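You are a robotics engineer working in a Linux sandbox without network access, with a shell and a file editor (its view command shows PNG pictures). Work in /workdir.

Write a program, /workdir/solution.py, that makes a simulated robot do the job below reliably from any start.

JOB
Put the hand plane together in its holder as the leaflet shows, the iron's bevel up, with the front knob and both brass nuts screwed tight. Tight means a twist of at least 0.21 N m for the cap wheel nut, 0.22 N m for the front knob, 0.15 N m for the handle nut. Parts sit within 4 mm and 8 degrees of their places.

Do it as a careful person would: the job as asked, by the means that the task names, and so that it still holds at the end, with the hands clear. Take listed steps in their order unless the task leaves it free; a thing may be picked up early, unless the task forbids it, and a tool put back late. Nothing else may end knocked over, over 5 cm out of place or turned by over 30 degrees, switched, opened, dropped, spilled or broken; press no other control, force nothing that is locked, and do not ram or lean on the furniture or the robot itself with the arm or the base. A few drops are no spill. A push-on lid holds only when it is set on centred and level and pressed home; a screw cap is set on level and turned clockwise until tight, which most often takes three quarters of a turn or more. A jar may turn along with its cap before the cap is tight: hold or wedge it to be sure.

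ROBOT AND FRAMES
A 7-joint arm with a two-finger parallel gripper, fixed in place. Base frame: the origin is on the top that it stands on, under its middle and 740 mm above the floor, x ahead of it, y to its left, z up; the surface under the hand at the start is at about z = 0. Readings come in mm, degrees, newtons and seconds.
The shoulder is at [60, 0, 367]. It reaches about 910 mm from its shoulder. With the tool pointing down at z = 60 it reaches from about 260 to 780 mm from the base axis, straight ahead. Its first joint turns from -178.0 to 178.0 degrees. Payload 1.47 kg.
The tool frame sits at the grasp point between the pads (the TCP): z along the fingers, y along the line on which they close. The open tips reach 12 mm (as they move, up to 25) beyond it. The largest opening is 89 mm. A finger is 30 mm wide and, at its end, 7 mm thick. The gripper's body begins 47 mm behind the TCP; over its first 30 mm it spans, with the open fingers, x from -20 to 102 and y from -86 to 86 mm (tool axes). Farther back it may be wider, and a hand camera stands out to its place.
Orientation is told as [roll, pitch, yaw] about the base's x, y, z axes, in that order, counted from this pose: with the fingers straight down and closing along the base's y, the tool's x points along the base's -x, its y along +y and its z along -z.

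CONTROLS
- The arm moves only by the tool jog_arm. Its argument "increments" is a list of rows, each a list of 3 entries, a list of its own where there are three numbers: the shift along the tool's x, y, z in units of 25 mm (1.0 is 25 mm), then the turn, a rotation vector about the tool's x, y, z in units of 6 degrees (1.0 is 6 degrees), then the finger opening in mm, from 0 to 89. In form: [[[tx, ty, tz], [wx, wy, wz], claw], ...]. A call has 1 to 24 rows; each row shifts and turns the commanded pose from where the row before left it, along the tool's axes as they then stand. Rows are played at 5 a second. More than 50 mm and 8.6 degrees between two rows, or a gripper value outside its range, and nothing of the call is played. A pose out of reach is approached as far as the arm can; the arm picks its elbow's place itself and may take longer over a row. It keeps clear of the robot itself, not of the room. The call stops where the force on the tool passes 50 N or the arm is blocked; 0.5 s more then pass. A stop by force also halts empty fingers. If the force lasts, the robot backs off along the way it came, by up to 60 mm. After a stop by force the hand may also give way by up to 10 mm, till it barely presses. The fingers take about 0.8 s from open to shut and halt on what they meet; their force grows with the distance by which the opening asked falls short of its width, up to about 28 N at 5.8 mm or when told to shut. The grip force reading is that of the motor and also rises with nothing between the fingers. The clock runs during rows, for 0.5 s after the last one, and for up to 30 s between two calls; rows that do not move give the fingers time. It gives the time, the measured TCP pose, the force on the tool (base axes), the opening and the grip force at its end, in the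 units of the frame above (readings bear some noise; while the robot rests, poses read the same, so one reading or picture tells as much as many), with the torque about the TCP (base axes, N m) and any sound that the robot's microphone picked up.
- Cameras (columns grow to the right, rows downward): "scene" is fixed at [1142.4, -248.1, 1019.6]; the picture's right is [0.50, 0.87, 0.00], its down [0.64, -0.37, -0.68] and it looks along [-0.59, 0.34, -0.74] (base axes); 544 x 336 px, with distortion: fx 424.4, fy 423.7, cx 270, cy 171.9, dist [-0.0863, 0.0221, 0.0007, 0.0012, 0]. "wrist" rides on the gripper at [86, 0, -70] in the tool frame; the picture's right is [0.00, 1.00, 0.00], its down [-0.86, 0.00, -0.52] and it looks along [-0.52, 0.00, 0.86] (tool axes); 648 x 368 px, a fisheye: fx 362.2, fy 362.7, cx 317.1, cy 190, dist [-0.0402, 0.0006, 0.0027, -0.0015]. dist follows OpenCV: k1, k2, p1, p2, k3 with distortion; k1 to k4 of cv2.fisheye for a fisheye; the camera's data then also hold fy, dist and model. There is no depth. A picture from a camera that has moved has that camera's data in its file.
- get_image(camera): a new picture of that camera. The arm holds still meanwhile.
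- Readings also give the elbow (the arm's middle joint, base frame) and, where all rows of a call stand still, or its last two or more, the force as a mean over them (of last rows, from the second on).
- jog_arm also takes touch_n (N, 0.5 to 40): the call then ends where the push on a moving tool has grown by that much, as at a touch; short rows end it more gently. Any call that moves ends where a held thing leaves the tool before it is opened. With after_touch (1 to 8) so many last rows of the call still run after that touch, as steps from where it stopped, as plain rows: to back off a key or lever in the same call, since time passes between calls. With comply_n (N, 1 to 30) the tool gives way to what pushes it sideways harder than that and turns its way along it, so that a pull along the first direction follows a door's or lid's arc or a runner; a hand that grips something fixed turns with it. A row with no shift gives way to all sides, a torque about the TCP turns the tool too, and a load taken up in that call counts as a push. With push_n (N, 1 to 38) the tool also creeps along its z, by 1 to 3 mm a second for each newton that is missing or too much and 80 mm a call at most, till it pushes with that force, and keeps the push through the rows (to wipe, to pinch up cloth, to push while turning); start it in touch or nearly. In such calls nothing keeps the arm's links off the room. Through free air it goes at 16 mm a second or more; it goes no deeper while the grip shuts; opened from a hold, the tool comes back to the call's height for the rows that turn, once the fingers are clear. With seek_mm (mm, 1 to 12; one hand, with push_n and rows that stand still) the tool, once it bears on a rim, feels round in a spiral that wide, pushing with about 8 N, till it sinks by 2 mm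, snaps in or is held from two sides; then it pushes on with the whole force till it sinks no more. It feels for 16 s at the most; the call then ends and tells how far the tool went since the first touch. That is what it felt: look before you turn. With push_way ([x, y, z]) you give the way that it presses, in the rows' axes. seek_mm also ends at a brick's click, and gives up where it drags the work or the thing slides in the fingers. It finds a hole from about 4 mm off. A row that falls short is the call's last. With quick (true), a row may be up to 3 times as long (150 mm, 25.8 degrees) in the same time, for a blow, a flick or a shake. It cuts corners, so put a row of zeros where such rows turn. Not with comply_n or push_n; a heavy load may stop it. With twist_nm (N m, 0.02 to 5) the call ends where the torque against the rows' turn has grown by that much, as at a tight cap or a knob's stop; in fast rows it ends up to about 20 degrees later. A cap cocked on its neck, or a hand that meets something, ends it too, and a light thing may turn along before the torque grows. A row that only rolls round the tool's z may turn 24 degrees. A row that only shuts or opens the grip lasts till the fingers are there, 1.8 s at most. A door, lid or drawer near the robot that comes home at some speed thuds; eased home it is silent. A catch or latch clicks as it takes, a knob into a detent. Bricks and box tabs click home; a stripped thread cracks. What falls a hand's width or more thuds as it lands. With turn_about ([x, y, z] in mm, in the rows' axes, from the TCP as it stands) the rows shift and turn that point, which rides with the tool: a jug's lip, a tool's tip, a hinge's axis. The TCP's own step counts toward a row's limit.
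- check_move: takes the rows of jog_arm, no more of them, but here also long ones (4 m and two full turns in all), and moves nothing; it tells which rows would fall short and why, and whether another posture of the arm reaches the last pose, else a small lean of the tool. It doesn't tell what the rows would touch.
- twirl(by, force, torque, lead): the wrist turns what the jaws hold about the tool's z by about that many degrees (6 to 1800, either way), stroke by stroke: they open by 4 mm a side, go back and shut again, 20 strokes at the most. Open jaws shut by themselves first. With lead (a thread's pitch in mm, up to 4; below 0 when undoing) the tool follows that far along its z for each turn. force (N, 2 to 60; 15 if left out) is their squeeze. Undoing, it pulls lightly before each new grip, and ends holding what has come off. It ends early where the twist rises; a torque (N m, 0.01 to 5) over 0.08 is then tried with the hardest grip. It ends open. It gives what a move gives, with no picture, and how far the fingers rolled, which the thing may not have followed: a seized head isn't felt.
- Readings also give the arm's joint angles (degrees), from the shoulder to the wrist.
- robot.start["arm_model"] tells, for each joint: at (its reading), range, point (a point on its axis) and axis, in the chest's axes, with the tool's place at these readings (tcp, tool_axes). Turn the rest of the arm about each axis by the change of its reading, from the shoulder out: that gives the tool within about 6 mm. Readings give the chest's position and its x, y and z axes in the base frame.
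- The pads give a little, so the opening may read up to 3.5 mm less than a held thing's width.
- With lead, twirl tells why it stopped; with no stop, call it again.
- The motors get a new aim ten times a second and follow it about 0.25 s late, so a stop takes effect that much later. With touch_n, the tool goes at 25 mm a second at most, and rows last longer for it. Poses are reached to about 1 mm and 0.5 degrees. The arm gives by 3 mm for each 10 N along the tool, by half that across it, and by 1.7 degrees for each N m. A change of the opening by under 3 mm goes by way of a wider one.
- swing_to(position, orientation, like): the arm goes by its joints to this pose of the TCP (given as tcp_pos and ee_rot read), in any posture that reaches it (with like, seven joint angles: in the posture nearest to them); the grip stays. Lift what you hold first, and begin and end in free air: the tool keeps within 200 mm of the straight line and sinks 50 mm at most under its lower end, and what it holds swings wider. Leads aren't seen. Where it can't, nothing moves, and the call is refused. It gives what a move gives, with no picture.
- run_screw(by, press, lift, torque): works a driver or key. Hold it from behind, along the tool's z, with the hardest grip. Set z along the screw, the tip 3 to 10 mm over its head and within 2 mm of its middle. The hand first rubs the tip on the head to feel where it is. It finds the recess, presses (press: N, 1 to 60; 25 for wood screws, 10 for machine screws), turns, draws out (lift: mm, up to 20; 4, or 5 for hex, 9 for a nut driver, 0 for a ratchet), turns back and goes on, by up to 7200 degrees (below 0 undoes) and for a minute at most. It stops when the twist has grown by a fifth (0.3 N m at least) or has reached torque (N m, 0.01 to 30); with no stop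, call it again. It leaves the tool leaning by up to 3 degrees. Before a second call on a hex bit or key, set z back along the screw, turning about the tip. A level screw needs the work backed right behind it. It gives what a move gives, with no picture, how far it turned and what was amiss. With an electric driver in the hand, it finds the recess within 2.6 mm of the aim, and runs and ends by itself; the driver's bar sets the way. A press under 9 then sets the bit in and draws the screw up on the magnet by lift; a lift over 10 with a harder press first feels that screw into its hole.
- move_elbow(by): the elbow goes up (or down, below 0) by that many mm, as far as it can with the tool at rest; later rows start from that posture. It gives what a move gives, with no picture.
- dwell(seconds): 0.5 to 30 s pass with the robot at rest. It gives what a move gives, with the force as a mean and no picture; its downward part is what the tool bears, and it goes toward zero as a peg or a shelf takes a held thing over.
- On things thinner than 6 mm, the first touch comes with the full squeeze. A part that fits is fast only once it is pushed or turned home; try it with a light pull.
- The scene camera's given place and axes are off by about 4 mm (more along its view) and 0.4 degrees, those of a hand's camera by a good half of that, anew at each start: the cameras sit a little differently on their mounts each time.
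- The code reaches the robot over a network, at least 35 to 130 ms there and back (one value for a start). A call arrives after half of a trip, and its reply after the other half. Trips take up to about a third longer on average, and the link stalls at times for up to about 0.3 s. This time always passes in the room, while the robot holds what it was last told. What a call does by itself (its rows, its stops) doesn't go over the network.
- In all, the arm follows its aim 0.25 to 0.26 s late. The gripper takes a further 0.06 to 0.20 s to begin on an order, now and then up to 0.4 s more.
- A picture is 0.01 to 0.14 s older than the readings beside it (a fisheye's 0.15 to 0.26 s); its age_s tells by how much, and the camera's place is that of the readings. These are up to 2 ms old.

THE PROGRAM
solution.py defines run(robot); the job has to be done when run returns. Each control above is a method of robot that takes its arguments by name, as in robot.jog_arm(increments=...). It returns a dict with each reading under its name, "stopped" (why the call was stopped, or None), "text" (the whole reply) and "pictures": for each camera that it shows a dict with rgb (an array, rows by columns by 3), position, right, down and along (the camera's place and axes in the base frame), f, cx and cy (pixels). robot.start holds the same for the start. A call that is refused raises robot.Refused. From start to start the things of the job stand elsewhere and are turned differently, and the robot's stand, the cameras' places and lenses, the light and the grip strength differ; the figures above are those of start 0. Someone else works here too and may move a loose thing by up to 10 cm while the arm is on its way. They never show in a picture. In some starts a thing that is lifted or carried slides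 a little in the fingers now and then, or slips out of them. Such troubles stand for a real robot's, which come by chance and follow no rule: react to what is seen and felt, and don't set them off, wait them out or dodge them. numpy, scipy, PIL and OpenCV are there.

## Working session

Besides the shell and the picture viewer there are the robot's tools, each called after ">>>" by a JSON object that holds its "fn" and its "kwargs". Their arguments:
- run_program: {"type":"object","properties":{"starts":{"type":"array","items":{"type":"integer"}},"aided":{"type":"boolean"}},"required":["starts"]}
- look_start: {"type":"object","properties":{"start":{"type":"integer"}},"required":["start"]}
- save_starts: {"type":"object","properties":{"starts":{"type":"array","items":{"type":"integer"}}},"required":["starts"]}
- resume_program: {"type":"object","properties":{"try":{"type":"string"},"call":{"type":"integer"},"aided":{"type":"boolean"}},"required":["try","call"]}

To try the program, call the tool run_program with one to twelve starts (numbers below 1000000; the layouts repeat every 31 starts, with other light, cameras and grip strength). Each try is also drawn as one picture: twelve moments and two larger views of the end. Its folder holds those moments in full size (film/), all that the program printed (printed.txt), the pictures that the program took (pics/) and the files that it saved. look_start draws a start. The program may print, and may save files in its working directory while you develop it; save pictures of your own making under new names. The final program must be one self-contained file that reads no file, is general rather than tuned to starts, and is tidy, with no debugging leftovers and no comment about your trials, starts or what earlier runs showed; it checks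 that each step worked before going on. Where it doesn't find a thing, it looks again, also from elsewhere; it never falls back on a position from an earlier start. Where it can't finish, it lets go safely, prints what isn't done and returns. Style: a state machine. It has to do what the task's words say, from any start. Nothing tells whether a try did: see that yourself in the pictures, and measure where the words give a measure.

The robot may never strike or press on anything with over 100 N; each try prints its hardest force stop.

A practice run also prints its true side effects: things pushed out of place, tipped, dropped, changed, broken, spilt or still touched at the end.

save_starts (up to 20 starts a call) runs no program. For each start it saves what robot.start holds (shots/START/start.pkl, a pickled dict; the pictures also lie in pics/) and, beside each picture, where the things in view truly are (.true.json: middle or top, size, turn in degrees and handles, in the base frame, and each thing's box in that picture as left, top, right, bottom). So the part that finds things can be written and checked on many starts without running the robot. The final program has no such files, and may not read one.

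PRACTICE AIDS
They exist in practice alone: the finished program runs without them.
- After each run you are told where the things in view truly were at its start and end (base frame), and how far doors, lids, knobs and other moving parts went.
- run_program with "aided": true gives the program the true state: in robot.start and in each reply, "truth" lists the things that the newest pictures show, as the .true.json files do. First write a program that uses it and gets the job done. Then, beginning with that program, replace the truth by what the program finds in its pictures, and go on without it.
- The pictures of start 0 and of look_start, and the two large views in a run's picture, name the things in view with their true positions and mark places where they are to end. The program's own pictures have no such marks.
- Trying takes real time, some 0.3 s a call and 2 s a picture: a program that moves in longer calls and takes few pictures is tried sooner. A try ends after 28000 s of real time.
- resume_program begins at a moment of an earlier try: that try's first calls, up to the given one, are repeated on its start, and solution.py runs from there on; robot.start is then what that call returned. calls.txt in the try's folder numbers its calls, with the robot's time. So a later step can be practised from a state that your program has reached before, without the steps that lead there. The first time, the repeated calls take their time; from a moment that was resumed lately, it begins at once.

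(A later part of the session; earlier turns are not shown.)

```bash
cd /workdir/dev; cat m1_geom.py m2_parts.py
```

```text
"""Assembles the hand plane in its holder, step by step as the leaflet shows.

Lengths are in mm, angles in degrees, poses are 4 x 4 matrices. The frames of the
plane and of its parts have x towards the plane's rear and z up, with z = 0 on the
surface that the thing stands on.
"""
import itertools

import cv2
import numpy as np
from scipy.optimize import least_squares
from scipy.spatial import ConvexHull
from scipy.spatial.transform import Rotation


class Trouble(Exception):
    """A step did not work out."""


# ---------------------------------------------------------------- geometry

def frame(xyz=(0, 0, 0), yaw=0.0, pitch=0.0, roll=0.0):
    (cy, cp, cr), (sy, sp, sr) = (f(np.radians([yaw, pitch, roll])) for f in (np.cos, np.sin))
    return np.array([[cy * cp, cy * sp * sr - sy * cr, cy * sp * cr + sy * sr, xyz[0]],
                     [sy * cp, sy * sp * sr + cy * cr, sy * sp * cr - cy * sr, xyz[1]],
                     [-sp, cp * sr, cp * cr, xyz[2]],
                     [0, 0, 0, 1.0]])


def twist(six):
    """The pose of a shift and a rotation vector."""
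    pose = frame(six[:3])
    pose[:3, :3] = cv2.Rodrigues(np.radians(np.asarray(six[3:6], float)))[0]
    return pose


def untwist(pose):
    return np.r_[pose[:3, 3], Rotation.from_matrix(pose[:3, :3]).as_rotvec(degrees=True)]


def inv(pose):
    return np.linalg.inv(pose)


def apply(pose, points):
    return np.asarray(points, float) @ pose[:3, :3].T + pose[:3, 3]


def moved_to(pose, xyz):
    out = pose.copy()
    out[:3, 3] = xyz
    return out


def raised(pose, dz):
    return frame((0, 0, dz)) @ pose


def wrap(angle):
    return (angle + 180.0) % 360.0 - 180.0


def heading(pose):
    return np.degrees(np.arctan2(pose[1, 0], pose[0, 0]))


def tilt_of(pose):
    return np.degrees(np.arccos(np.clip(pose[2, 2], -1, 1)))


def norm(v):
    return np.linalg.norm(v, axis=-1)


DOWN = np.diag([-1.0, 1.0, -1.0, 1.0])


def split_turn(tool):
    """A tool's orientation as a lean (a level rotation vector) and a yaw."""
    upright = tool @ DOWN
    axis = np.cross([0, 0, 1.0], upright[:3, 2])
    lean = axis / max(norm(axis), 1e-9) * tilt_of(upright)
    return lean, heading(twist(np.r_[0, 0, 0, -lean]) @ upright)


def tool_pose(xyz, yaw, lean=(0, 0, 0)):
    return twist(np.r_[xyz, lean]) @ frame(yaw=yaw) @ DOWN


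def box_points(low, high, step=12.0):
    """Points on the surface of a box."""
    axes = [np.linspace(a, b, max(2, int(np.ceil((b - a) / step)) + 1)) for a, b in zip(low, high)]
    grid = np.stack(np.meshgrid(*axes), -1).reshape(-1, 3)
    return grid[(np.isclose(grid, low) | np.isclose(grid, high)).any(1)]


def box_distance(points, low, high):
    low, high = np.asarray(low, float), np.asarray(high, float)
    out = np.abs(points - (low + high) / 2) - (high - low) / 2
    return norm(np.maximum(out, 0)) + np.minimum(out.max(-1), 0)


def post_distance(points, xy, radius, top):
    out = np.stack([norm(points[:, :2] - xy) - radius, points[:, 2] - top], -1)
    return norm(np.maximum(out, 0)) + np.minimum(out.max(-1), 0)


# ---------------------------------------------------------------- the things

def ring(centre, radius, axis=2, n=32):
    a = np.linspace(0, 2 * np.pi, n, endpoint=False)
    flat = np.c_[radius * np.cos(a), radius * np.sin(a), np.zeros(n)]
    return np.roll(flat, axis + 1, axis=1) + centre


def lathe(profile, x=0.0):
    return np.vstack([ring((x, 0, z), r) for r, z in profile])


def prism(outline, half_width):
    return np.array([(x, y, z) for x, z in outline for y in (-half_width, half_width)], float)


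def block(low, high):
    return np.array(list(itertools.product(*zip(low, high))), float)


def oval(front, rear, half_width, z, power=3.0):
    """A level section between an ellipse and a rectangle."""
    unit = ring((0, 0, 0), 1.0)[:, :2]
    unit = np.sign(unit) * np.abs(unit) ** (2 / power)
    return np.c_[(front + rear) / 2 + unit[:, 0] * (rear - front) / 2, unit[:, 1] * half_width,
                 np.full(len(unit), z)]


def loft(sections):
    return [np.vstack([oval(*a), oval(*b)]) for a, b in zip(sections, sections[1:])]


class Grasp:
    """A way to hold a part: where the middle of the fingertips goes, and how the hand stands."""

    def __init__(self, tips, width, yaw=0.0, lean=0.0, cost=0.0, roll=0.0):
        self.tips, self.width, self.yaw, self.lean, self.cost = tips, width, yaw, lean, cost
        self.opening = min(width + 15, 89)
        self.tool = (frame(tips, yaw, lean, roll) @ DOWN @ frame((0, 0, -tip_reach(width))))


def tip_reach(opening):
    """How far the fingertips reach beyond the TCP."""
    return float(np.interp(opening, [0, 20, 35, 50, 70, 89], [24.8, 25.2, 24.5, 23.0, 19.0, 12.4]))


class Part:
    """A loose part: convex pieces, marks (rims of holes) and its seat in the plane's frame."""

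    def __init__(self, name, pieces, marks, seat, grasps, fetches, torque=None):
        self.name, self.pieces, self.marks, self.seat = name, pieces, marks, seat
        self.grasps, self.fetches, self.torque = grasps, fetches, torque
        self.round = torque is not None
        points = np.vstack(pieces)
        self.low, self.high = points.min(0), points.max(0)
        self.middle = (self.low + self.high) / 2
        self.radius = norm(points[:, :2]).max()
        self.cloud = box_points(self.low, self.high)

    def distance(self, pose, points):
        if self.round and tilt_of(pose) < 10:
            return post_distance(points, pose[:2, 3], self.radius, pose[2, 3] + self.high[2])
        return box_distance(apply(inv(pose), points), self.low, self.high)


def leaning(centre, width, yaws, depth, floor, leans=range(-60, 61, 10), cost=0.0):
    """Grasps whose tips go `depth` past `centre` along the fingers, but not under `floor`."""
    out = []
    for yaw, lean in itertools.product(yaws, leans):
        tips = apply(frame(centre, yaw, lean), (0, 0, -depth))
        tips[2] = max(tips[2], floor + 15 * abs(np.sin(np.radians(lean))))
        out.append(Grasp(tips, width, yaw, lean, cost + abs(lean) / 20))
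    return out


def on_bed(hole_x, lift):
    """The seat of a part that lies `lift` above the bed with its hole over the cap stud."""
    return frame((CAP_STUD, 0, BED_Z), pitch=-BED_SLOPE) @ frame(
        (lift * np.tan(np.radians(BED_SLOPE)) - hole_x, 0, lift))


BED_SLOPE, BED_Z = 12.0, 18.9
FRONT_PIN, FRONT_STUD, CAP_STUD, POCKET, REAR_PIN, ROD = -126.0, -105.0, -32.0, 2.7, 80.0, 106.0
ROD_TOP, BOSS_Z, REST_HEIGHT = 127.0, 17.0, 14.0
SCREWS = np.array([(-105, -40.7, 14.2), (-105, 40.7, 14.2), (105, -40.7, 14.2), (105, 40.7, 14.2),
                   (-155.9, 0, 14.2), (155.9, 0, 14.2)])
ALL_ROUND = range(0, 360, 30)

ADJUSTER = Part(
    "depth adjuster",
    [lathe([(6.5, 0), (6.5, 11)], -27), lathe([(2, 11), (2, 20.5)], -27),
     np.vstack([ring((x, 0, 9), 2.5, 0) for x in (-21, 14)]),
     np.vstack([ring((x, 0, 9), 9, 0) for x in (14, 33.5)])],
    [], frame((POCKET + 27, 0, 12)),
    [Grasp((23, 0, 5.0), 18, 0, -14), Grasp((23, 0, 5.8), 18, 180, 18, cost=1)],
    leaning((24, 0, 9), 18, (0, 180), 7, 1.0, range(-30, 31, 10))
    + leaning((-27, 0, 8), 13, (0, 180), 7, 1.0, range(-30, 31, 10), cost=2)
    + leaning((0, 0, 8), 67, (90, 270), 7, 1.0, range(-30, 31, 10), cost=2.5))
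IRON = Part(
    "plane iron",
    [prism([(-53, 0), (53, 0), (53, 4.8), (-46.5, 4.8)], 25.5)],
    [ring((-18.5, 0, 4.8), 4.25), ring((16.3, 0, 4.8), 3.75)], on_bed(-18.5, 0) @ frame((-0.5, 0, 0)),
    [Grasp((48, 0, -0.8), 51, 0, 0), Grasp((48, 0, -0.8), 51, 0, 8, cost=0.5)],
    [Grasp((x, 0, 0.7 + 15 * abs(np.sin(np.radians(lean)))), 51, yaw, lean, abs(lean) / 20 + abs(x) / 30)
     for x in (-20, 0, 20, 35) for yaw in (0, 180) for lean in range(-40, 41, 10)]
    + [Grasp((x, 0, 0.7 - 25.5 * np.sin(np.radians(abs(roll)))), 51, yaw, 0, 3 + abs(roll) / 5 + abs(x) / 30, roll)
       for x in (-35, -20, 0, 20, 35) for yaw in (0, 180) for roll in (-12, -8, 8, 12)])
CAP = Part(
    "lever cap",
    [prism([(-35.5, 0), (10, 0), (11.5, 9), (-21.5, 16)], 22),
     prism([(5, 11), (10, 19), (21, 23), (33, 21.5), (35.5, 17.5), (33, 12), (28, 10), (7, 10)], 12)],
    [apply(frame((-11.5, 0, 13.8), pitch=BED_SLOPE), ring((0, 0, 0), 4.0))], on_bed(-14.4, 4.8),
    [Grasp((25, 0, 10.5), 24, 0, 6), Grasp((25, 0, 11.5), 24, 180, 8, cost=1)],
    leaning((-10, 0, 8), 44, (0, 180), 8, 1.0, range(-40, 41, 10)))
WHEEL_NUT = Part(
    "cap wheel nut",
    [lathe([(7, 0), (7, 16)]), lathe([(14.5, 16), (14.5, 28)])],
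    [ring((0, 0, 28), 3.15)], frame((CAP_STUD, 0, 37.9)),
    [Grasp((0, 0, 18.5), 29, yaw) for yaw in ALL_ROUND],
    leaning((0, 0, 22), 29, ALL_ROUND, 10, 1.0, range(-50, 51, 10)), torque=0.21)
LEVER = Part(
    "mouth lever",
    [block((-24, -11, 0), (24, 11, 3)), block((-24, -11, 0), (-19, 11, 20))],
    [ring((-9.3, 0, 3), 2.9), ring((11.7, 0, 3), 3.8)], frame((FRONT_STUD - 11.7, 0, BOSS_Z)),
    [Grasp((-14, 0, 1.3), 22, 180), Grasp((-14, 0, 1.3), 22, 0, cost=0.5)],
    leaning((-21, 0, 12), 22, (0, 180), 10, 1.0, range(-50, 51, 10))
    + leaning((-21.5, 0, 14), 5, (90, 270), 8, 4.5, range(-50, 51, 10), cost=0.5))
KNOB = Part(
    "front knob",
    [lathe([(13, 0), (13, 3), (10, 12)]),
     lathe([(10, 12), (10.5, 17), (16.5, 28), (19, 36), (18, 43), (15, 49), (5, 53)])],
    [ring((0, 0, 53), 5.0)], frame((FRONT_STUD, 0, BOSS_Z + 3)),
    [Grasp((0, 0, 25), 38, yaw) for yaw in ALL_ROUND],
    leaning((0, 0, 37), 38, ALL_ROUND, 12, 1.0, range(-50, 51, 10)), torque=0.22)
HANDLE = Part(
    "plane handle",
    loft([(-34, 33.5, 12, 0, 5), (-34, 33.5, 12, 9, 5), (-31, 30, 11, 13, 4), (-14, 25, 11, 19, 3),
          (-13, 23.5, 10.5, 30, 3), (-16, 19, 10.5, 55, 3), (-22, 12, 11, 78, 3), (-23, 16, 11.3, 88, 3),
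          (-22.5, 33, 11.3, 96, 3), (-20, 32, 9.5, 100, 3)]),
    [ring((0, 0, 100), 3.2)], frame((ROD, 0, BOSS_Z)),
    [Grasp((-3, 0, 66), 22, 0), Grasp((-3, 0, 66), 22, 180, cost=0.5)],
    leaning((-4, 0, 80), 22, (0, 180), 14, 1.0, range(-70, 71, 10))
    + leaning((-3, 0, 68), 35, (90, 270), 10, 1.0, (-70, -60, -50, -40, 40, 50, 60, 70), cost=2))
HANDLE_NUT = Part(
    "handle nut",
    [lathe([(10.5, 0), (10.5, 15)])],
    [ring((0, 0, 15), 3.0)], frame((ROD, 0, BOSS_Z + 100)),
    [Grasp((0, 0, 3.5), 21, yaw) for yaw in ALL_ROUND],
    leaning((0, 0, 8), 21, ALL_ROUND, 7, 1.0, range(-50, 51, 10)), torque=0.15)
PARTS = [ADJUSTER, IRON, CAP, WHEEL_NUT, LEVER, KNOB, HANDLE, HANDLE_NUT]

LEAFLET_WIDTH, LEAFLET_DEPTH, LEAFLET_HEIGHT, LEAFLET_LEAN = 420.0, 193.0, 265.0, 27.0
BACK_WALL, SIDE_WALLS, BENCH_FRONT = 320.0, 630.0, -490.0
SHOULDER = np.array([60.0, 0.0, 367.0])
```

```bash
cd /workdir/dev; cat m3_vision.py
```

```text
# ---------------------------------------------------------------- seeing

NOMINAL_MOUNT = np.array([[0, -0.8558, -0.5173, 85.7], [1, 0, 0, 0], [0, -0.5173, 0.8558, -70.3], [0, 0, 0, 1]])


class View:
    """One picture with its camera. Tints are log colour ratios relative to the bench mat."""

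    def __init__(self, picture, tool=None, mount=None, opening=None):
        self.lens, self.tool, self.opening = picture, tool, opening
        self.rgb = picture["rgb"].astype(np.float32)
        self.size = np.array(self.rgb.shape[1::-1])
        if tool is None:
            self.pose = frame(picture["position"])
            self.pose[:3, :3] = np.array([picture["right"], picture["down"], picture["along"]]).T
        else:
            self.pose = tool @ mount
        log = np.log(cv2.GaussianBlur(self.rgb, (0, 0), 0.7) + 8)
        tint = np.dstack([log[..., 0] - log[..., 1], log[..., 2] - log[..., 1], log[..., 1]])
        teal = (tint[..., 0] < -0.12) & (tint[..., 1] > tint[..., 0]) & (tint[..., 2] > 3.7)
        self.tint = tint - (np.median(tint[teal], axis=0) if teal.sum() > 500 else np.float32([-0.4, 0, 4.8]))
        self.solid = np.clip(np.maximum(self.tint[..., 0] / 0.36, -self.tint[..., 1] / 0.5), 0, 1)

    def project(self, points, pose=None):
        local = apply(inv(self.pose if pose is None else pose), points)
        k, z = self.lens["dist"], local[..., 2]
        if self.lens["model"] == "fisheye":
            radius = np.maximum(norm(local[..., :2]), 1e-9)
            angle = np.minimum(np.arctan2(radius, z), 1.45)
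            flat = local[..., :2] * (angle * np.polyval([*k[3::-1], 1], angle ** 2) / radius)[..., None]
        else:
            flat = local[..., :2] / np.maximum(z, 1.0)[..., None]
            flat = flat * np.polyval([k[1], k[0], 1], np.minimum(norm(flat), 1.2) ** 2)[..., None]
        return flat * (self.lens["f"], self.lens["fy"]) + (self.lens["cx"], self.lens["cy"])

    def onto(self, pixels, z):
        """Where the rays through these pixels meet the level z."""
        flat = (np.asarray(pixels, float) - (self.lens["cx"], self.lens["cy"])) / (self.lens["f"], self.lens["fy"])
        seen, k = np.maximum(norm(flat), 1e-9), self.lens["dist"]
        fisheye = self.lens["model"] == "fisheye"
        true = seen
        for _ in range(6):
            true = seen / np.polyval([*k[3::-1], 1] if fisheye else [k[1], k[0], 1], true ** 2)
        flat = flat * ((np.tan(true) if fisheye else true) / seen)[..., None]
        rays = np.concatenate([flat, np.ones_like(flat[..., :1])], -1) @ self.pose[:3, :3].T
        return self.pose[:3, 3] + rays * ((z - self.pose[2, 3]) / np.minimum(rays[..., 2], -1e-3))[..., None]

    def inside(self, pixels, margin=2):
        return np.all((pixels > margin) & (pixels < self.size - 1 - margin), axis=-1)

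    def hull(self, points):
        """The indices of the points that make up a convex piece's outline, or None if it is behind."""
        local = apply(inv(self.pose), points)
        if local[:, 2].max() < 5:
            return None
        flat = local[:, :2] / np.maximum(local[:, 2:], 5)
        return cv2.convexHull((flat * 400).astype(np.float32), returnPoints=False).ravel()

    def mask(self, pieces, pose=np.eye(4), grow=0):
        """The pixels that convex pieces cover."""
        out = np.zeros(self.rgb.shape[:2], np.uint8)
        for piece in pieces:
            points = apply(pose, piece)
            order = self.hull(points)
            if order is not None:
                rim = np.linspace(points[order], points[np.roll(order, -1)], 1 if len(order) > 10 else 12,
                                  endpoint=False, axis=1).reshape(-1, 3)
                cv2.fillPoly(out, [np.round(self.project(rim) * 8).astype(np.int32)], 1, shift=3)
        return cv2.dilate(out, np.ones((2 * grow + 1,) * 2, np.uint8)) if grow else out

    def fingers(self):
        if self.tool is None:
            return np.zeros(self.rgb.shape[:2], np.uint8)
        tip, side = tip_reach(self.opening), self.opening / 2
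        finger = [block((-15, side, tip - 20), (15, side + 7, tip)),
                  block((-16, side, tip - 70), (16, side + 15, tip - 14))]
        return self.mask(finger + [piece * (1, -1, 1) for piece in finger], self.tool, grow=2)


def sample(image, pixels):
    flat = np.asarray(pixels, np.float32).reshape(-1, pixels.shape[-2], 2)
    out = cv2.remap(image, flat[..., 0], flat[..., 1], cv2.INTER_LINEAR, borderMode=cv2.BORDER_REPLICATE)
    return out.reshape(pixels.shape[:-1] + image.shape[2:])


def match_plan(views, z, patches, around, reach, yaws, cell=4.0):
    """The level pose near `around` at which rectangles show what they should, and its score."""
    steps = np.arange(-reach - 250, reach + 251, cell)
    grid = np.dstack([*np.meshgrid(steps + around[0], steps + around[1]), np.full((len(steps),) * 2, z)])
    sums, count = {"mat": 0.0, "solid": 0.0, "dark": 0.0, "wood": 0.0}, 1e-3
    for view in views:
        pixels = view.project(grid)
        seen = view.inside(pixels) & (sample(view.fingers(), pixels) == 0)
        solid, tint = sample(view.solid, pixels), sample(view.tint, pixels)
        for name, value in (("mat", solid < 0.5), ("solid", solid >= 0.5), ("dark", tint[..., 2] < -0.35),
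                            ("wood", (tint[..., 0] > 0.45) & (tint[..., 2] > -0.3))):
            sums[name] = sums[name] + value * seen
        count = count + seen
    half = int(250 / cell)
    local = np.dstack(np.meshgrid(*[np.arange(-half, half + 1) * cell] * 2))
    best = (-1.0, None)
    for yaw in yaws:
        turned, total = local @ frame(yaw=yaw)[:2, :2], 0.0
        for name, rectangles in patches:
            kernel = np.any([np.all((turned >= low) & (turned <= high), -1) for low, high in rectangles], 0)
            total = total + cv2.matchTemplate(np.float32(sums[name] / count), np.float32(kernel / kernel.sum()),
                                              cv2.TM_CCORR) / len(patches)
        row, column = np.unravel_index(total.argmax(), total.shape)
        if total[row, column] > best[0]:
            best = (total[row, column], frame((*grid[row + half, column + half, :2], 0), yaw))
    return best[1], best[0]


HOLDER_PLAN = [("dark", [((-138, -20), (138, 20))]),
               ("wood", [((-160, 36), (160, 52)), ((-160, -52), (160, -36))]),
               ("wood", [((149, -50), (163, 50)), ((-163, -50), (-149, 50))]),
               ("mat", [((-170, 60), (170, 70)), ((-170, -70), (170, -60))]),
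               ("mat", [((172, -55), (184, 55)), ((-184, -55), (-172, 55))])]
LEAFLET_PLAN = [("solid", [((-208, 2), (208, 14))]), ("mat", [((-208, -14), (208, -2))]),
                ("solid", [((-208, 2), (-185, 10)), ((185, 2), (208, 10))]),
                ("mat", [((-240, -6), (-214, 8)), ((214, -6), (240, 8))])]
BOARD = [block((-166, -54, 0), (166, 54, 6))] + [block((x - 10, -30, 6), (x + 10, 30, 14)) for x in (-156, 156)]
PLANE = [block((-146, -32, 6), (146, 32, 21)),
         prism([(-92, 20), (-55, 41), (-25, 44), (2, 37), (31, 20)], 32), lathe([(3, 17), (3, ROD_TOP)], ROD)]
STAND = [block((-135, -130, 66), (135, 210, 100)), lathe([(112, 0), (112, 66)]),
         lathe([(66, 100), (66, 420)], SHOULDER[0])]
LEAFLET = [np.array([(x, y, z) for x in (-LEAFLET_WIDTH / 2, LEAFLET_WIDTH / 2)
                     for y, z in ((0, 0), (LEAFLET_DEPTH, 0), (135, LEAFLET_HEIGHT))])]


def outline(view, pieces, marks, pose, hidden, spacing=3.0):
    """Points on a thing's visible outline and marks: (in its frame, outward normals, on the outline?)."""
    points, ahead, outer, owner, rims = [], [], [], [], []
    for index, piece in enumerate(list(pieces) + list(marks)):
        world = apply(pose, piece)
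        order = view.hull(world)
        if order is None:
            continue
        loop = piece[np.r_[order, order[0]]]
        pixels = view.project(apply(pose, loop))
        along = np.r_[0, np.cumsum(norm(np.diff(pixels, axis=0)))]
        at = np.arange(0.3, along[-1], spacing if index < len(pieces) else 1.5)
        here, there = (np.stack([np.interp(at + d, along, c, period=along[-1]) for c in loop.T], -1) for d in (-0.2, 0.2))
        points.append((here + there) / 2)
        ahead.append(there)
        outer.append(np.full(len(at), index < len(pieces)))
        owner.append(np.full(len(at), index))
    if not points:
        return np.zeros((0, 3)), np.zeros((0, 2)), np.zeros(0, bool)
    points, ahead, outer = np.vstack(points), np.vstack(ahead), np.concatenate(outer)
    pixels = view.project(apply(pose, points))
    tangent = view.project(apply(pose, ahead)) - pixels
    normals = tangent[:, ::-1] * (1, -1) / np.maximum(norm(tangent), 1e-9)[:, None]
    keep = view.inside(pixels, 4) & (sample(hidden, pixels) == 0)
    keep &= ~outer | (sample(view.mask(pieces, pose).astype(np.float32), pixels + 2.0 * normals) < 0.3)
    if (~outer).any():
        eye = apply(inv(pose), view.pose[:3, 3]) - points[~outer]
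        path = points[~outer][:, None] + (eye / norm(eye)[:, None])[:, None] * np.arange(2, 40, 1.5)[:, None]
        for piece in pieces:
            planes = ConvexHull(piece).equations
            keep[~outer] &= (path @ planes[:, :3].T + planes[:, 3]).max(-1).min(-1) > -0.3
    return points[keep], normals[keep], outer[keep]


def edge_profiles(view, pixels, normals, outer, reach, on_mat):
    """How much each step along each normal looks like the thing's edge."""
    steps = np.arange(-reach - 0.5, reach + 0.6, 0.5)
    line = pixels[:, None] + steps[:, None] * normals[:, None]
    sideways = normals[:, None, ::-1] * (1, -1)
    colour = sum(sample(view.rgb, line + d * sideways) for d in (-1, 0, 1)) / 3
    change = colour[:, 2:] - colour[:, :-2]
    strength = norm(change - 0.6 * change.mean(-1, keepdims=True)) / (colour[:, 1:-1].mean(-1).mean(-1)[:, None] + 30)
    if on_mat:
        drop = (sample(view.solid, line - 2 * normals[:, None]) - sample(view.solid, line + 2 * normals[:, None]))
        strength[outer] *= np.clip(drop[outer, 1:-1] * 1.5, 0.05, 1)
    return steps[1:-1], strength


def fit_edges(views, pieces, marks, pose, spread, reaches=(6, 3, 2), on_mat=True, carried=False, hidden=None,
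              prior=None):
    """Refines a pose on the edges in the views. Returns it with the share of edges that agree.

    `spread` is the expected error of the prior pose along and about its own axes. A carried
    thing's pose is in the tool's frame.
    """
    spread, prior = np.asarray(spread, float), pose if prior is None else prior
    free = spread > 0
    hidden = hidden or [view.fingers() for view in views]
    share = 0.0

    def posed(x):
        six = np.zeros(6)
        six[free] = x
        return prior @ twist(six)

    for reach in reaches:
        found = []
        for view, covered in zip(views, hidden):
            base = view.tool if carried else np.eye(4)
            points, normals, outer = outline(view, pieces, marks, base @ pose, covered)
            if len(points) < 8:
                continue
            pixels = view.project(apply(base @ pose, points))
            steps, strength = edge_profiles(view, pixels, normals, outer, reach, on_mat)
            peak = (strength * np.exp(-0.5 * (steps / reach) ** 2)).argmax(1).clip(1, len(steps) - 2)
            a, b, c = (strength[np.arange(len(peak)), peak + d] for d in (-1, 0, 1))
            offset = steps[peak] + 0.25 * np.clip((c - a) / np.maximum(2 * b - a - c, 1e-6), -2, 2)
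            weight = np.clip(b / 0.05, 0, 1) * (b >= 0.95 * np.maximum(a, c))
            found.append((view, base, points, normals, pixels + offset[:, None] * normals, weight))
        if not found:
            return pose, 0.0

        def misfit(x):
            return np.concatenate([((v.project(apply(base @ posed(x), p)) - seen) * n).sum(1)
                                   for v, base, p, n, seen, _ in found])

        weights = np.concatenate([f[-1] for f in found])
        x = untwist(inv(prior) @ pose)[free]
        for scale in (reach / 2, reach / 3, reach / 4, reach / 4):
            error = misfit(x)
            jacobian = np.stack([(misfit(x + 0.01 * e) - error) / 0.01 for e in np.eye(len(x))], 1)
            w = weights ** 2 / (1 + (error / scale) ** 2) ** 2 / 4
            pull = 1 / spread[free] ** 2
            x = x - np.linalg.solve(jacobian.T @ (w[:, None] * jacobian) + np.diag(pull),
                                    jacobian.T @ (w * error) + pull * x)
        pose = posed(x)
        share = float(np.mean((np.abs(misfit(x)) < 1.0) & (weights > 0.4)))
    return pose, share


ON_BENCH = (20, 20, 0, 0, 0, 30)
TINTS = {ADJUSTER: (0.5, -0.35), IRON: (0.45, -0.03), CAP: (1.5, -0.05), WHEEL_NUT: (0.5, -0.5),
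         LEVER: (0.5, -0.45), KNOB: (1.15, -0.35), HANDLE: (1.15, -0.35), HANDLE_NUT: (0.5, -0.5)}


def covered(view, world):
    """The pixels that show the hand, the fixed things, or what lies beyond the bench."""
    out = view.fingers() | view.mask(STAND, grow=3) | view.mask(BOARD + PLANE, world.plane, grow=3)
    if world.leaflet is not None:
        out |= view.mask(LEAFLET, world.leaflet, grow=5)
    for part in world.fitted:
        out |= view.mask(part.pieces, world.plane @ part.seat, grow=3)
    coarse = np.dstack(np.meshgrid(*[np.arange(2, n, 4) for n in view.size]))
    local = apply(inv(world.holder), view.onto(coarse, 0))
    off = (np.abs(local[..., 0]) > SIDE_WALLS - 20) | (local[..., 1] > BACK_WALL - 15) | (local[..., 1] < BENCH_FRONT + 15)
    return out | cv2.resize(off.astype(np.uint8), tuple(view.size), interpolation=cv2.INTER_NEAREST)


def blobs(view, hidden):
    """Patches that are not mat: (mask, middle pixel, area in square mm, tint)."""
    solid = cv2.morphologyEx(np.uint8(view.solid > 0.5), cv2.MORPH_CLOSE, np.ones((3, 3), np.uint8)) & (1 - hidden)
    count, labels, stats, middles = cv2.connectedComponentsWithStats(solid)
    out = []
    for i in range(1, count):
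        scale = norm(view.onto(middles[i], 10) - view.pose[:3, 3]) / view.lens["f"]
        if stats[i, 4] >= 25 and 90 < stats[i, 4] * scale ** 2 < 14000:
            mask = labels == i
            out.append((mask, middles[i], stats[i, 4] * scale ** 2, np.median(view.tint[mask], axis=0)[:2]))
    return out


def overlap(view, part, pose, blob, hidden):
    """How well a part at a pose explains a blob, and where the middle of its visible share lies."""
    model = view.mask(part.pieces, pose) & (1 - hidden)
    moments = cv2.moments(model, True)
    if moments["m00"] < 5:
        return 0.0, None
    both = np.count_nonzero(model[blob])
    return (both / (moments["m00"] + np.count_nonzero(blob) - both),
            np.array([moments["m10"], moments["m01"]]) / moments["m00"])


def sightings(view, world, parts):
    """Each way in which a blob may be one of the parts: (score, part, pose), the best first."""
    hidden, out = covered(view, world), []
    for (blob, middle, area, tint), part in itertools.product(blobs(view, hidden), parts):
        off_tint = norm((tint - TINTS[part]) / (1 + 0.8 * TINTS[part][0], 1))
        faces = np.prod(part.high - part.low) / (part.high - part.low)
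        if off_tint > 0.42 or not 0.2 * faces.min() < area < 1.6 * faces.max():
            continue
        z = world.height_of(part, view.onto(middle, 10))
        centre, tries = view.onto(middle, z + part.middle[2]), []
        for yaw in [0] if part.round else range(0, 360, 15):
            pose = frame((*centre[:2], z), yaw) @ frame(-part.middle * (1, 1, 0))
            seen = overlap(view, part, pose, blob, hidden)[1]
            if seen is not None:
                pose[:3, 3] += centre - view.onto(seen, z + part.middle[2])
                tries.append((overlap(view, part, pose, blob, hidden)[0], pose))
        tries.sort(key=lambda t: -t[0])
        if not tries or tries[0][0] < 0.45:
            continue
        others = [t for t in tries if abs(wrap(heading(t[1]) - heading(tries[0][1]))) > 100]
        for _, pose in tries[:1] + others[:1]:
            pose, share = fit_edges([view], part.pieces, part.marks, pose, bench_spread(part), hidden=[hidden])
            whole = view.mask(part.pieces, pose)
            visible = np.count_nonzero(whole & (1 - hidden)) / max(np.count_nonzero(whole), 1)
            visible *= np.mean(view.inside(view.project(apply(pose, part.cloud)), 0))
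            score = (0.6 * overlap(view, part, pose, blob, hidden)[0] + 0.4 * share) * min(1.0, 0.3 + 0.8 * visible)
            out.append((score - 0.6 * max(off_tint - 0.15, 0), part, pose))
    return sorted(out, key=lambda s: -s[0])


def bench_spread(part):
    return ON_BENCH[:5] + (0,) if part.round else ON_BENCH


def find_screw(view, point, reach):
    """The pixel of the holder's screw near a point, or None."""
    steps = np.arange(-reach - 7, reach + 7.01, 0.2)
    grid = point + np.dstack([*np.meshgrid(steps, steps), np.zeros((len(steps),) * 2)])
    pixels = view.project(grid)
    if not view.inside(pixels[::10, ::10], -8).all() or sample(view.fingers(), pixels).mean() > 0.02:
        return None
    colour = sample(view.rgb, pixels) + 4
    radius = norm(np.dstack(np.meshgrid(*[np.arange(-28, 29) * 0.2] * 2)))
    head, rim = radius < 3.0, (radius > 3.9) & (radius < 5.5)
    grey = colour[..., 2] / colour[..., 0]
    response = cv2.filter2D(grey, -1, np.float32(head / head.sum() - rim / rim.sum()))[35:-35, 35:-35]
    if response.max() < 0.1:
        return None
    row, column = np.unravel_index(response.argmax(), response.shape)
    centre = grid[row + 35, column + 35]
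    warmth = colour[..., 0] - colour[..., 2] * np.median(1 / grey[norm(grid - centre) < 2.0])
    for _ in range(3):
        radius = norm(grid - centre)
        around = warmth[(radius > 4.6) & (radius < 6)]
        weight = np.clip(1.2 - 1.4 * warmth / max(np.median(around), 1), 0, 1) * (radius < 5)
        if weight.sum() < 1:
            return None
        centre = np.tensordot(weight, grid, 2) / weight.sum()
    clean = np.percentile(around, 5) > 0.6 * np.median(around) and 18 < weight.sum() * 0.04 < 48
    return view.project(centre) if clean else None


def calibrate(views, holder, mount, reach):
    """Fits the holder's place and the camera's seat on the hand to the screws in the views."""
    seen = [(view, screw, find_screw(view, apply(holder, screw), reach)) for view in views for screw in SCREWS]
    seen = [s for s in seen if s[2] is not None]
    if len(seen) < 4:
        return holder, mount, 0

    def unpack(x):
        return holder @ frame((x[0], x[1], 0), x[2]), NOMINAL_MOUNT @ twist(x[3:])

    def misfit(x):
        place, seat = unpack(x)
        errors = [view.project(apply(place, screw), view.tool @ seat) - pixel for view, screw, pixel in seen]
        return np.r_[np.concatenate(errors) / 0.3, x[3:] / (2, 2, 3, 0.25, 0.25, 0.25)]

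    fit = least_squares(misfit, np.r_[0, 0, 0, untwist(inv(NOMINAL_MOUNT) @ mount)], loss="soft_l1", f_scale=1.5)
    holder, mount = unpack(fit.x)
    for view in views:
        view.pose = view.tool @ mount
    return holder, mount, int(np.sum(norm(fit.fun[:-6].reshape(-1, 2)) < 3))
```

```bash
cd /workdir/dev; cat m4_plan.py lib.py truth.py base0.py t_plan.py
```

```text
# ---------------------------------------------------------------- planning

class Chain:
    """The arm's kinematics, from the model that the robot gives."""

    def __init__(self, start):
        model = start["arm_model"]
        chest = np.array(start["chest position"])
        self.at, self.range = np.array(model["at"]), np.array(model["range"])
        self.points, self.axes = np.array(model["point"]) + chest, np.array(model["axis"])
        self.axes /= norm(self.axes)[:, None]
        self.tool = frame(np.array(model["tcp"]) + chest)
        self.tool[:3, :3] = Rotation.from_matrix(np.array(model["tool_axes"]).T).as_matrix()

    def forward(self, q):
        """The tool's pose, and a point on each joint's axis with its direction."""
        turn, shift, points, axes = np.eye(3), np.zeros(3), [], []
        for point, axis, angle in zip(self.points, self.axes, np.radians(q - self.at)):
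            points.append(turn @ point + shift)
            axes.append(turn @ axis)
            turn = turn @ cv2.Rodrigues(axis * angle)[0]
            shift = points[-1] - turn @ point
        pose = frame(shift)
        pose[:3, :3] = turn
        return pose @ self.tool, np.array(points), np.array(axes)

    def solve(self, tool, seed=None):
        """Joint angles with the elbow up and some room to each limit, or None."""
        if norm(apply(tool, (0, 0, -247)) - SHOULDER) > 722:
            return None
        if seed is None:
            wrist = apply(tool, (0, 0, -247)) - SHOULDER
            way = np.degrees(np.arctan2(wrist[1], wrist[0]))
            far = norm(wrist[:2])
            q = np.array([way, np.interp(far, [200, 700], [0, 65]), 0, np.interp(far, [200, 700], [160, 55]),
                          0, 35, wrap(way - split_turn(tool)[1] - 180)])
        else:
            q = np.array(seed, float)
        for _ in range(40):
            pose, points, axes = self.forward(q)
            turn = cv2.Rodrigues(tool[:3, :3] @ pose[:3, :3].T)[0].ravel()
            error = np.r_[tool[:3, 3] - pose[:3, 3], 200 * turn]
            if norm(error) < 0.5:
                break
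            jacobian = np.vstack([np.cross(axes, pose[:3, 3] - points).T, 200 * axes.T])
            gain = jacobian.T @ np.linalg.inv(jacobian @ jacobian.T + 30 * np.eye(6))
            relax = -0.3 * np.radians(q) * [0, 0, 1, 0, 0.1, 0, 0] * min(1.0, norm(error) / 20)
            step = np.degrees(gain @ error + relax - gain @ (jacobian @ relax))
            q = q + step * min(1.0, 20 / np.abs(step).max())
        else:
            return None
        if seed is None:
            q[6] = wrap(q[6])
        roomy = np.all((q > self.range[:, 0] + 9) & (q < self.range[:, 1] - 9))
        return q if roomy and q[3] > 36 else None

    def forearm(self, q):
        """Points along the links from the elbow to the flange."""
        points = self.forward(q)[1]
        return np.vstack([np.linspace(points[3], points[4], 6), np.linspace(points[4], points[6], 4)])


PALM = np.vstack([box_points((-27, -53, -80), (27, 53, -42), 10), box_points((-37, -53, -150), (37, 53, -80)),
                  box_points((-57, -21, -115), (-35, 21, -75), 10), box_points((75, -14, -100), (108, 14, -61), 10),
                  np.linspace((38, 0, -124), (80, 0, -90), 7)])


def hand_points(opening):
    tip, side = tip_reach(opening), opening / 2
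    knuckle = np.array([0, np.interp(opening, [10, 89], [57, 88]), np.interp(opening, [10, 60, 89], [-38, -52, -68])])
    finger = np.vstack([box_points((-15, side, tip - 15), (15, side + 7, tip), 6),
                        box_points((-15, side, tip - 48), (15, side + 13, tip - 15), 8),
                        *(np.linspace((x, side + 13, tip - 38), knuckle + (x, 0, 0), 6) for x in (-8, 8)),
                        np.linspace(knuckle, (0, 50, -88), 4)])
    return np.vstack([finger, finger * [1, -1, 1], PALM])


class World:
    """What is known of the bench, and the free room that it leaves."""

    def __init__(self, chain):
        self.chain = chain
        self.holder = self.plane = self.leaflet = self.rest = None
        self.loose = {}
        self.fitted = []

    def height_of(self, part, point):
        """The height of what a part near this point lies on."""
        resting = part is IRON and (self.rest is None or norm((point - self.rest[:3, 3])[:2]) < 45)
        return REST_HEIGHT if resting else 0.0

    def room_distance(self, points):
        """The distance of each point from the robot's stand, the walls and the leaflet."""
        found = [box_distance(points, (-135, -130, 60), (135, 210, 100)),
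                 post_distance(points, (0, 0), 112, 70), post_distance(points, SHOULDER[:2], 66, 420),
                 post_distance(points, (-100, 165), 45, 2000)]
        if self.holder is not None:
            local = apply(inv(self.holder), points)
            found += [BACK_WALL - local[:, 1], SIDE_WALLS - np.abs(local[:, 0])]
        if self.leaflet is not None:
            local = apply(inv(self.leaflet), points)
            lean = np.radians(LEAFLET_LEAN)
            found.append(np.maximum(
                box_distance(local, (-LEAFLET_WIDTH / 2, 0, 0), (LEAFLET_WIDTH / 2, LEAFLET_DEPTH, LEAFLET_HEIGHT)),
                local[:, 2] * np.sin(lean) - local[:, 1] * np.cos(lean)))
        return np.min(found, axis=0)

    def clearance(self, points, without=None):
        """The least distance of the points from anything but the bench top and one part."""
        least = self.room_distance(points).min()
        points = points[points[:, 2] < 200]
        if len(points) == 0:
            return least
        found = [part.distance(pose, points) for part, pose in self.loose.items() if part is not without]
        if self.rest is not None and without is not IRON:
            found.append(box_distance(apply(inv(self.rest), points), (-40, -18, 0), (40, 18, REST_HEIGHT)))
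        if self.plane is not None:
            local = apply(inv(self.plane), points)
            found += [box_distance(local, (-166, -55, 0), (166, 55, 15)),
                      box_distance(local, (-146, -32, 0), (146, 32, 36)),
                      box_distance(local, (-70, -32, 0), (15, 32, 50)),
                      post_distance(local, (ROD, 0), 3, ROD_TOP)]
            found += [part.distance(part.seat, local) for part in self.fitted]
        return min([least] + [d.min() for d in found])

    def free(self, tool, q, cloud, margin, without=None):
        points = apply(tool, cloud)
        links = self.chain.forearm(q)
        return (points[:, 2].min() > min(margin, 0.0) - 0.5 and self.clearance(points, without) > margin
                and self.clearance(links) > 58 and links[:, 2].min() > 100)

    def posture(self, tool, cloud, margin, without=None):
        """The joint angles at a pose if the arm reaches it and stands free there, else None."""
        if self.clearance(apply(tool, cloud), without) <= margin:
            return None
        q = self.chain.solve(tool)
        return q if q is not None and self.free(tool, q, cloud, margin, without) else None

    def route(self, start, q, goal, cloud):
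        """The poses of a free way from `start` to `goal`, or None."""
        q_goal = self.chain.solve(goal)
        if q_goal is None:
            return None
        a, b = start[:3, 3], goal[:3, 3]
        turn = wrap(split_turn(goal)[1] - split_turn(start)[1])
        expected = (q_goal[0] + q_goal[2] - q[0] - q[2]) - (q_goal[6] - q[6])
        turn += 360 * round((expected - turn) / 360)
        ends = [self.clearance(apply(pose, cloud)) for pose in (start, goal)]
        between = (a[:2] + b[:2]) / 2 - SHOULDER[:2]
        detours = [[], [SHOULDER[:2] + between / max(norm(between), 1) * 420]]
        if self.holder is not None:
            xa, xb = (apply(inv(self.holder), p)[0] for p in (a, b))
            detours += [[apply(self.holder, (x, y, 0))[:2] for x in xs]
                        for y in (-40, -180) for xs in ([xa], [xb], [xa, xb], [0])]
        below = max(pose[2, 3] - apply(pose, cloud)[:, 2].min() for pose in (start, goal))
        tries = [[a, b]]
        for height in (below + 75, below + 160, below + 220, below + 300):
            z = max(height, min(a[2], b[2]))
            tries += [[a, np.r_[a[:2], max(z, a[2])], *(np.r_[xy, z] for xy in via), np.r_[b[:2], max(z, b[2])], b]
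                      for via in detours]
        for corners in tries:
            poses = interpolate(start, goal, corners, turn)
            if self.follows(poses, q, cloud, (a, b), ends):
                return poses
        return None

    def follows(self, poses, q, cloud, ends, end_clearances):
        """Whether the arm gets through these poses; the margin shrinks towards tight ends."""
        margins = [min([20.0] + [0.7 * c - 1 + 0.15 * norm(pose[:3, 3] - p)
                                 for p, c in zip(ends, end_clearances)]) for pose in poses]
        if any(self.clearance(apply(pose, cloud)) <= m for pose, m in zip(poses, margins)):
            return False
        misses = 0
        for i, (pose, margin) in enumerate(zip(poses, margins)):
            solved = self.chain.solve(pose, q)
            if solved is None and misses == i and i < 4:
                misses += 1
                continue
            if solved is None or not self.free(pose, solved, cloud, margin):
                return False
            q = solved
        return True


def interpolate(start, goal, corners, turn, step=22.0, step_turn=4.0):
    """Poses along the corners; the hand turns on all legs but an upright first and last one."""
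    (lean_a, yaw), (lean_b, _) = split_turn(start), split_turn(goal)
    legs = list(zip(corners, corners[1:]))
    shares = np.array([norm((b - a)[:2]) + 1e-3 * (len(legs) == 1 or 0 < i < len(legs) - 1)
                       for i, (a, b) in enumerate(legs)])
    done = np.r_[0, np.cumsum(shares)] / shares.sum()
    swing = abs(turn) + norm(lean_b - lean_a)
    poses = []
    for (a, b), s0, s1 in zip(legs, done, done[1:]):
        n = int(np.ceil(max(norm(b - a) / step, swing * (s1 - s0) / step_turn) / 2)) * 2
        for u in np.arange(1, n + 1) / max(n, 1):
            s = s0 + (s1 - s0) * u
            poses.append(tool_pose(a + (b - a) * u, yaw + turn * s, lean_a + (lean_b - lean_a) * s))
    return poses or [goal]


def hover_over(tool, height):
    """The pose from which the hand comes in to a grasp."""
    way = np.array([0, 0, 1.0]) - tool[:3, 2]
    return moved_to(tool, tool[:3, 3] + way / norm(way) * height)


def can_pick(world, part, pose, grasp):
    """Whether the hand gets to a grasp, with the fingers open, and away again."""
    tool, cloud = pose @ grasp.tool, hand_points(grasp.opening)
    if world.clearance(apply(tool, hand_points(grasp.width)), part) < 2:
        return False
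    return all(world.posture(hover_over(tool, h), cloud, margin, part) is not None
               for h, margin in ((0, 3), (30, 4), (70, 8)))


import time,sys,pickle,glob
exec(''.join(open('/workdir/dev/'+f).read() for f in ('m1_geom.py','m2_parts.py','m3_vision.py','m4_plan.py')))
from truth import *
from cam import save,sheet,bright
np.set_printoptions(suppress=True,precision=2,linewidth=200)
BODY={12:(500,300,0),13:(530,-35,-45),16:(500,400,0),18:(450,350,0)}
def world_of(s):
    T=things(s); w=World(Chain(start(s%31)))
    if 'plane body' in T: b=T['plane body']; w.holder=w.plane=frame((*b['centre'][:2],0),b['yaw'])
    else: w.holder=w.plane=frame((*BODY[s%31][:2],0),BODY[s%31][2])
    l=T.get('leaflet'); w.leaflet=(frame((*l['centre'][:2],0),l['yaw']) if l else w.holder@frame((0,200,0)))@frame((0,-96.5,0))
    for p in PARTS: t=T[p.name]; w.loose[p]=frame((*t['centre'][:2],14 if p is IRON else 0),t['yaw'])
    w.rest=raised(w.loose[IRON],-14)
    return w
def draw(view,items,crop=None,zoom=3,g=.7):
    im=bright(view.rgb,g); im=cv2.resize(im,None,fx=zoom,fy=zoom,interpolation=cv2.INTER_CUBIC); allp=[]
    for pieces,marks,pose,col in items:
        p,n,o=outline(view,pieces,marks,pose,view.fingers())
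        if len(p)==0: continue
        px=(view.project(apply(pose,p))+.5)*zoom-.5; allp.append(px)
        for q in px: cv2.circle(im,tuple(np.round(q).astype(int)),1,col,-1)
    if crop and allp:
        c=np.vstack(allp); c=((c.min(0)+c.max(0))/2).astype(int); im=np.pad(im,((crop,crop),(crop,crop),(0,0)))[c[1]+crop//2:c[1]+crop//2+crop,c[0]+crop//2:c[0]+crop//2+crop]
    return im
import json,pickle,numpy as np
def things(s):
    T={}
    for c in ('scene','wrist'):
        for t in json.load(open(f'/workdir/shots/{s%31}/pics/000_{c}.true.json'))['things']: T[t['name']]=t
    return T
def start(s): return pickle.load(open(f'/workdir/shots/{s}/start.pkl','rb'))
import numpy as np, cv2, pickle, time
from scipy.spatial.transform import Rotation as Rot
R0=np.diag([-1.,1,-1])
def rpy2R(e): return Rot.from_euler('xyz',e,degrees=True).as_matrix()@R0
def R2rpy(R): return Rot.from_matrix(R@R0).as_euler('xyz',degrees=True)
def Rz(a): return Rot.from_euler('z',a,degrees=True).as_matrix()
def Ry(a): return Rot.from_euler('y',a,degrees=True).as_matrix()
def Rx(a): return Rot.from_euler('x',a,degrees=True).as_matrix()
CAM=np.array([86.,0,-70]); ALONG=np.array([-0.518,0,0.855])
class Arm:
    def __init__(s,robot):
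        s.r=robot; s.last=robot.start; s.claw=89; s.pics=[]
    @property
    def p(s): return np.array(s.last['tcp_pos'],float)
    @property
    def R(s): return rpy2R(s.last['ee_rot'])
    def rows(s,p,R,claw,step=45,turn=8):
        p0,Ra=s.p,s.R
        rv=Rot.from_matrix(Ra.T@R).as_rotvec()
        n=int(max(1,np.ceil(np.linalg.norm(p-p0)/step),np.ceil(np.degrees(np.linalg.norm(rv))/turn)))
        out=[];Rc=Ra
        for i in range(n):
            out.append([list(map(float,Rc.T@(p-p0)/n/25)),list(map(float,np.degrees(rv)/n/6)),float(claw)])
            Rc=Rc@Rot.from_rotvec(rv/n).as_matrix()
        return out
    def move(s,p,R=None,claw=None,step=45,turn=8,**k):
        if claw is not None: s.claw=claw
        R=s.R if R is None else R
        rows=s.rows(np.array(p,float),R,s.claw,step,turn)
        for i in range(0,len(rows),24):
            s.last=s.r.jog_arm(increments=rows[i:i+24],**k)
            if s.last['stopped']: print('STOP',s.last['stopped']); break
        return s.last
    def swing(s,p,R):
        s.last=s.r.swing_to(position=list(map(float,p)),orientation=list(map(float,R2rpy(R))))
    def pic(s,tag,cam='wrist'):
        o=s.r.get_image(camera=cam); P=dict(o['pictures'][cam]); P['tag']=tag; P['tcp']=s.p; P['R']=s.R; P['truth']=o.get('truth'); P['w']=s.last['gripper_width']
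        s.pics.append(P); return P
    def save(s): pickle.dump(s.pics,open('mypics.pkl','wb'))
def wrap(a): return (a+180)%360-180
def pose(yaw,tilt=0): return Rz(yaw)@Ry(-tilt)@R0
def yaw_of(R): return np.degrees(np.arctan2(R[1,1],R[0,1]))-90
def go(a,p,yaw,tilt=0,claw=None,step=45):
    p=np.array(p,float); p0=a.p; R=a.R; y0=yaw_of(R); t0=np.degrees(np.arcsin((Rz(-y0)@R)[0,2]))
    j7=a.last['joint angles'][6]
    daz=np.degrees(np.arctan2(p[1],p[0]-60)-np.arctan2(p0[1],p0[0]-60))
    dy=wrap(yaw-y0); dy=min((dy-360,dy,dy+360),key=lambda d:abs(j7+daz-d))
    n=int(max(1,np.ceil(np.linalg.norm(p-p0)/step),np.ceil(np.hypot(dy,tilt-t0)/8)))
    if claw is not None: a.claw=claw
    rows=[];pc,Rc=p0,R
    for i in range(1,n+1):
        pn=p0+(p-p0)*i/n; Rn=pose(y0+dy*i/n,t0+(tilt-t0)*i/n)
        rows.append([list(map(float,Rc.T@(pn-pc)/25)),list(map(float,np.degrees(Rot.from_matrix(Rc.T@Rn).as_rotvec())/6)),float(a.claw)])
        pc,Rc=pn,Rn
    rows+=[[[0,0,0],[0,0,0],float(a.claw)]]*2
    for i in range(0,len(rows),24):
        a.last=a.r.jog_arm(increments=rows[i:i+24])
        if a.last['stopped']: print('STOP',a.last['stopped']); break
def view(a,t,yaw,el,d,tag,zs=None):
    R=pose(yaw,58.8-el); p=np.array(t,float)-R@ALONG*d-R@CAM
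    if zs:
        go(a,[*a.p[:2],max(zs,a.p[2])],yaw_of(a.R),0); go(a,[*p[:2],max(zs,p[2])],yaw,58.8-el)
    go(a,p,yaw,58.8-el)
    print(tag,np.round(a.p-p,1),a.last['joint angles'])
    a.pic(tag)
from lib import *
if __name__=='__main__':
  for s in range(31):
    w=world_of(s); o=[]; t0=time.time()
    for p in PARTS:
        pose=w.loose[p]
        g=[g for g in p.grasps if can_pick(w,p,pose,g)]
        if not g:
            f=next((g for g in sorted(p.fetches,key=lambda g:g.cost) if can_pick(w,p,pose,g)),None)
            o.append('%s:%s'%(p.name,f and (f.yaw,f.lean,round(f.tips[0]))))
        elif not p.round and g[0] is not p.grasps[0]: o.append(p.name+'*')
        if not p.round and w.chain.solve(w.plane@p.seat@p.grasps[0].tool) is None: o.append('SEAT '+p.name)
        del w.loose[p]; w.fitted.append(p)
    print(s,'%.1fs'%(time.time()-t0),'; '.join(o))
```

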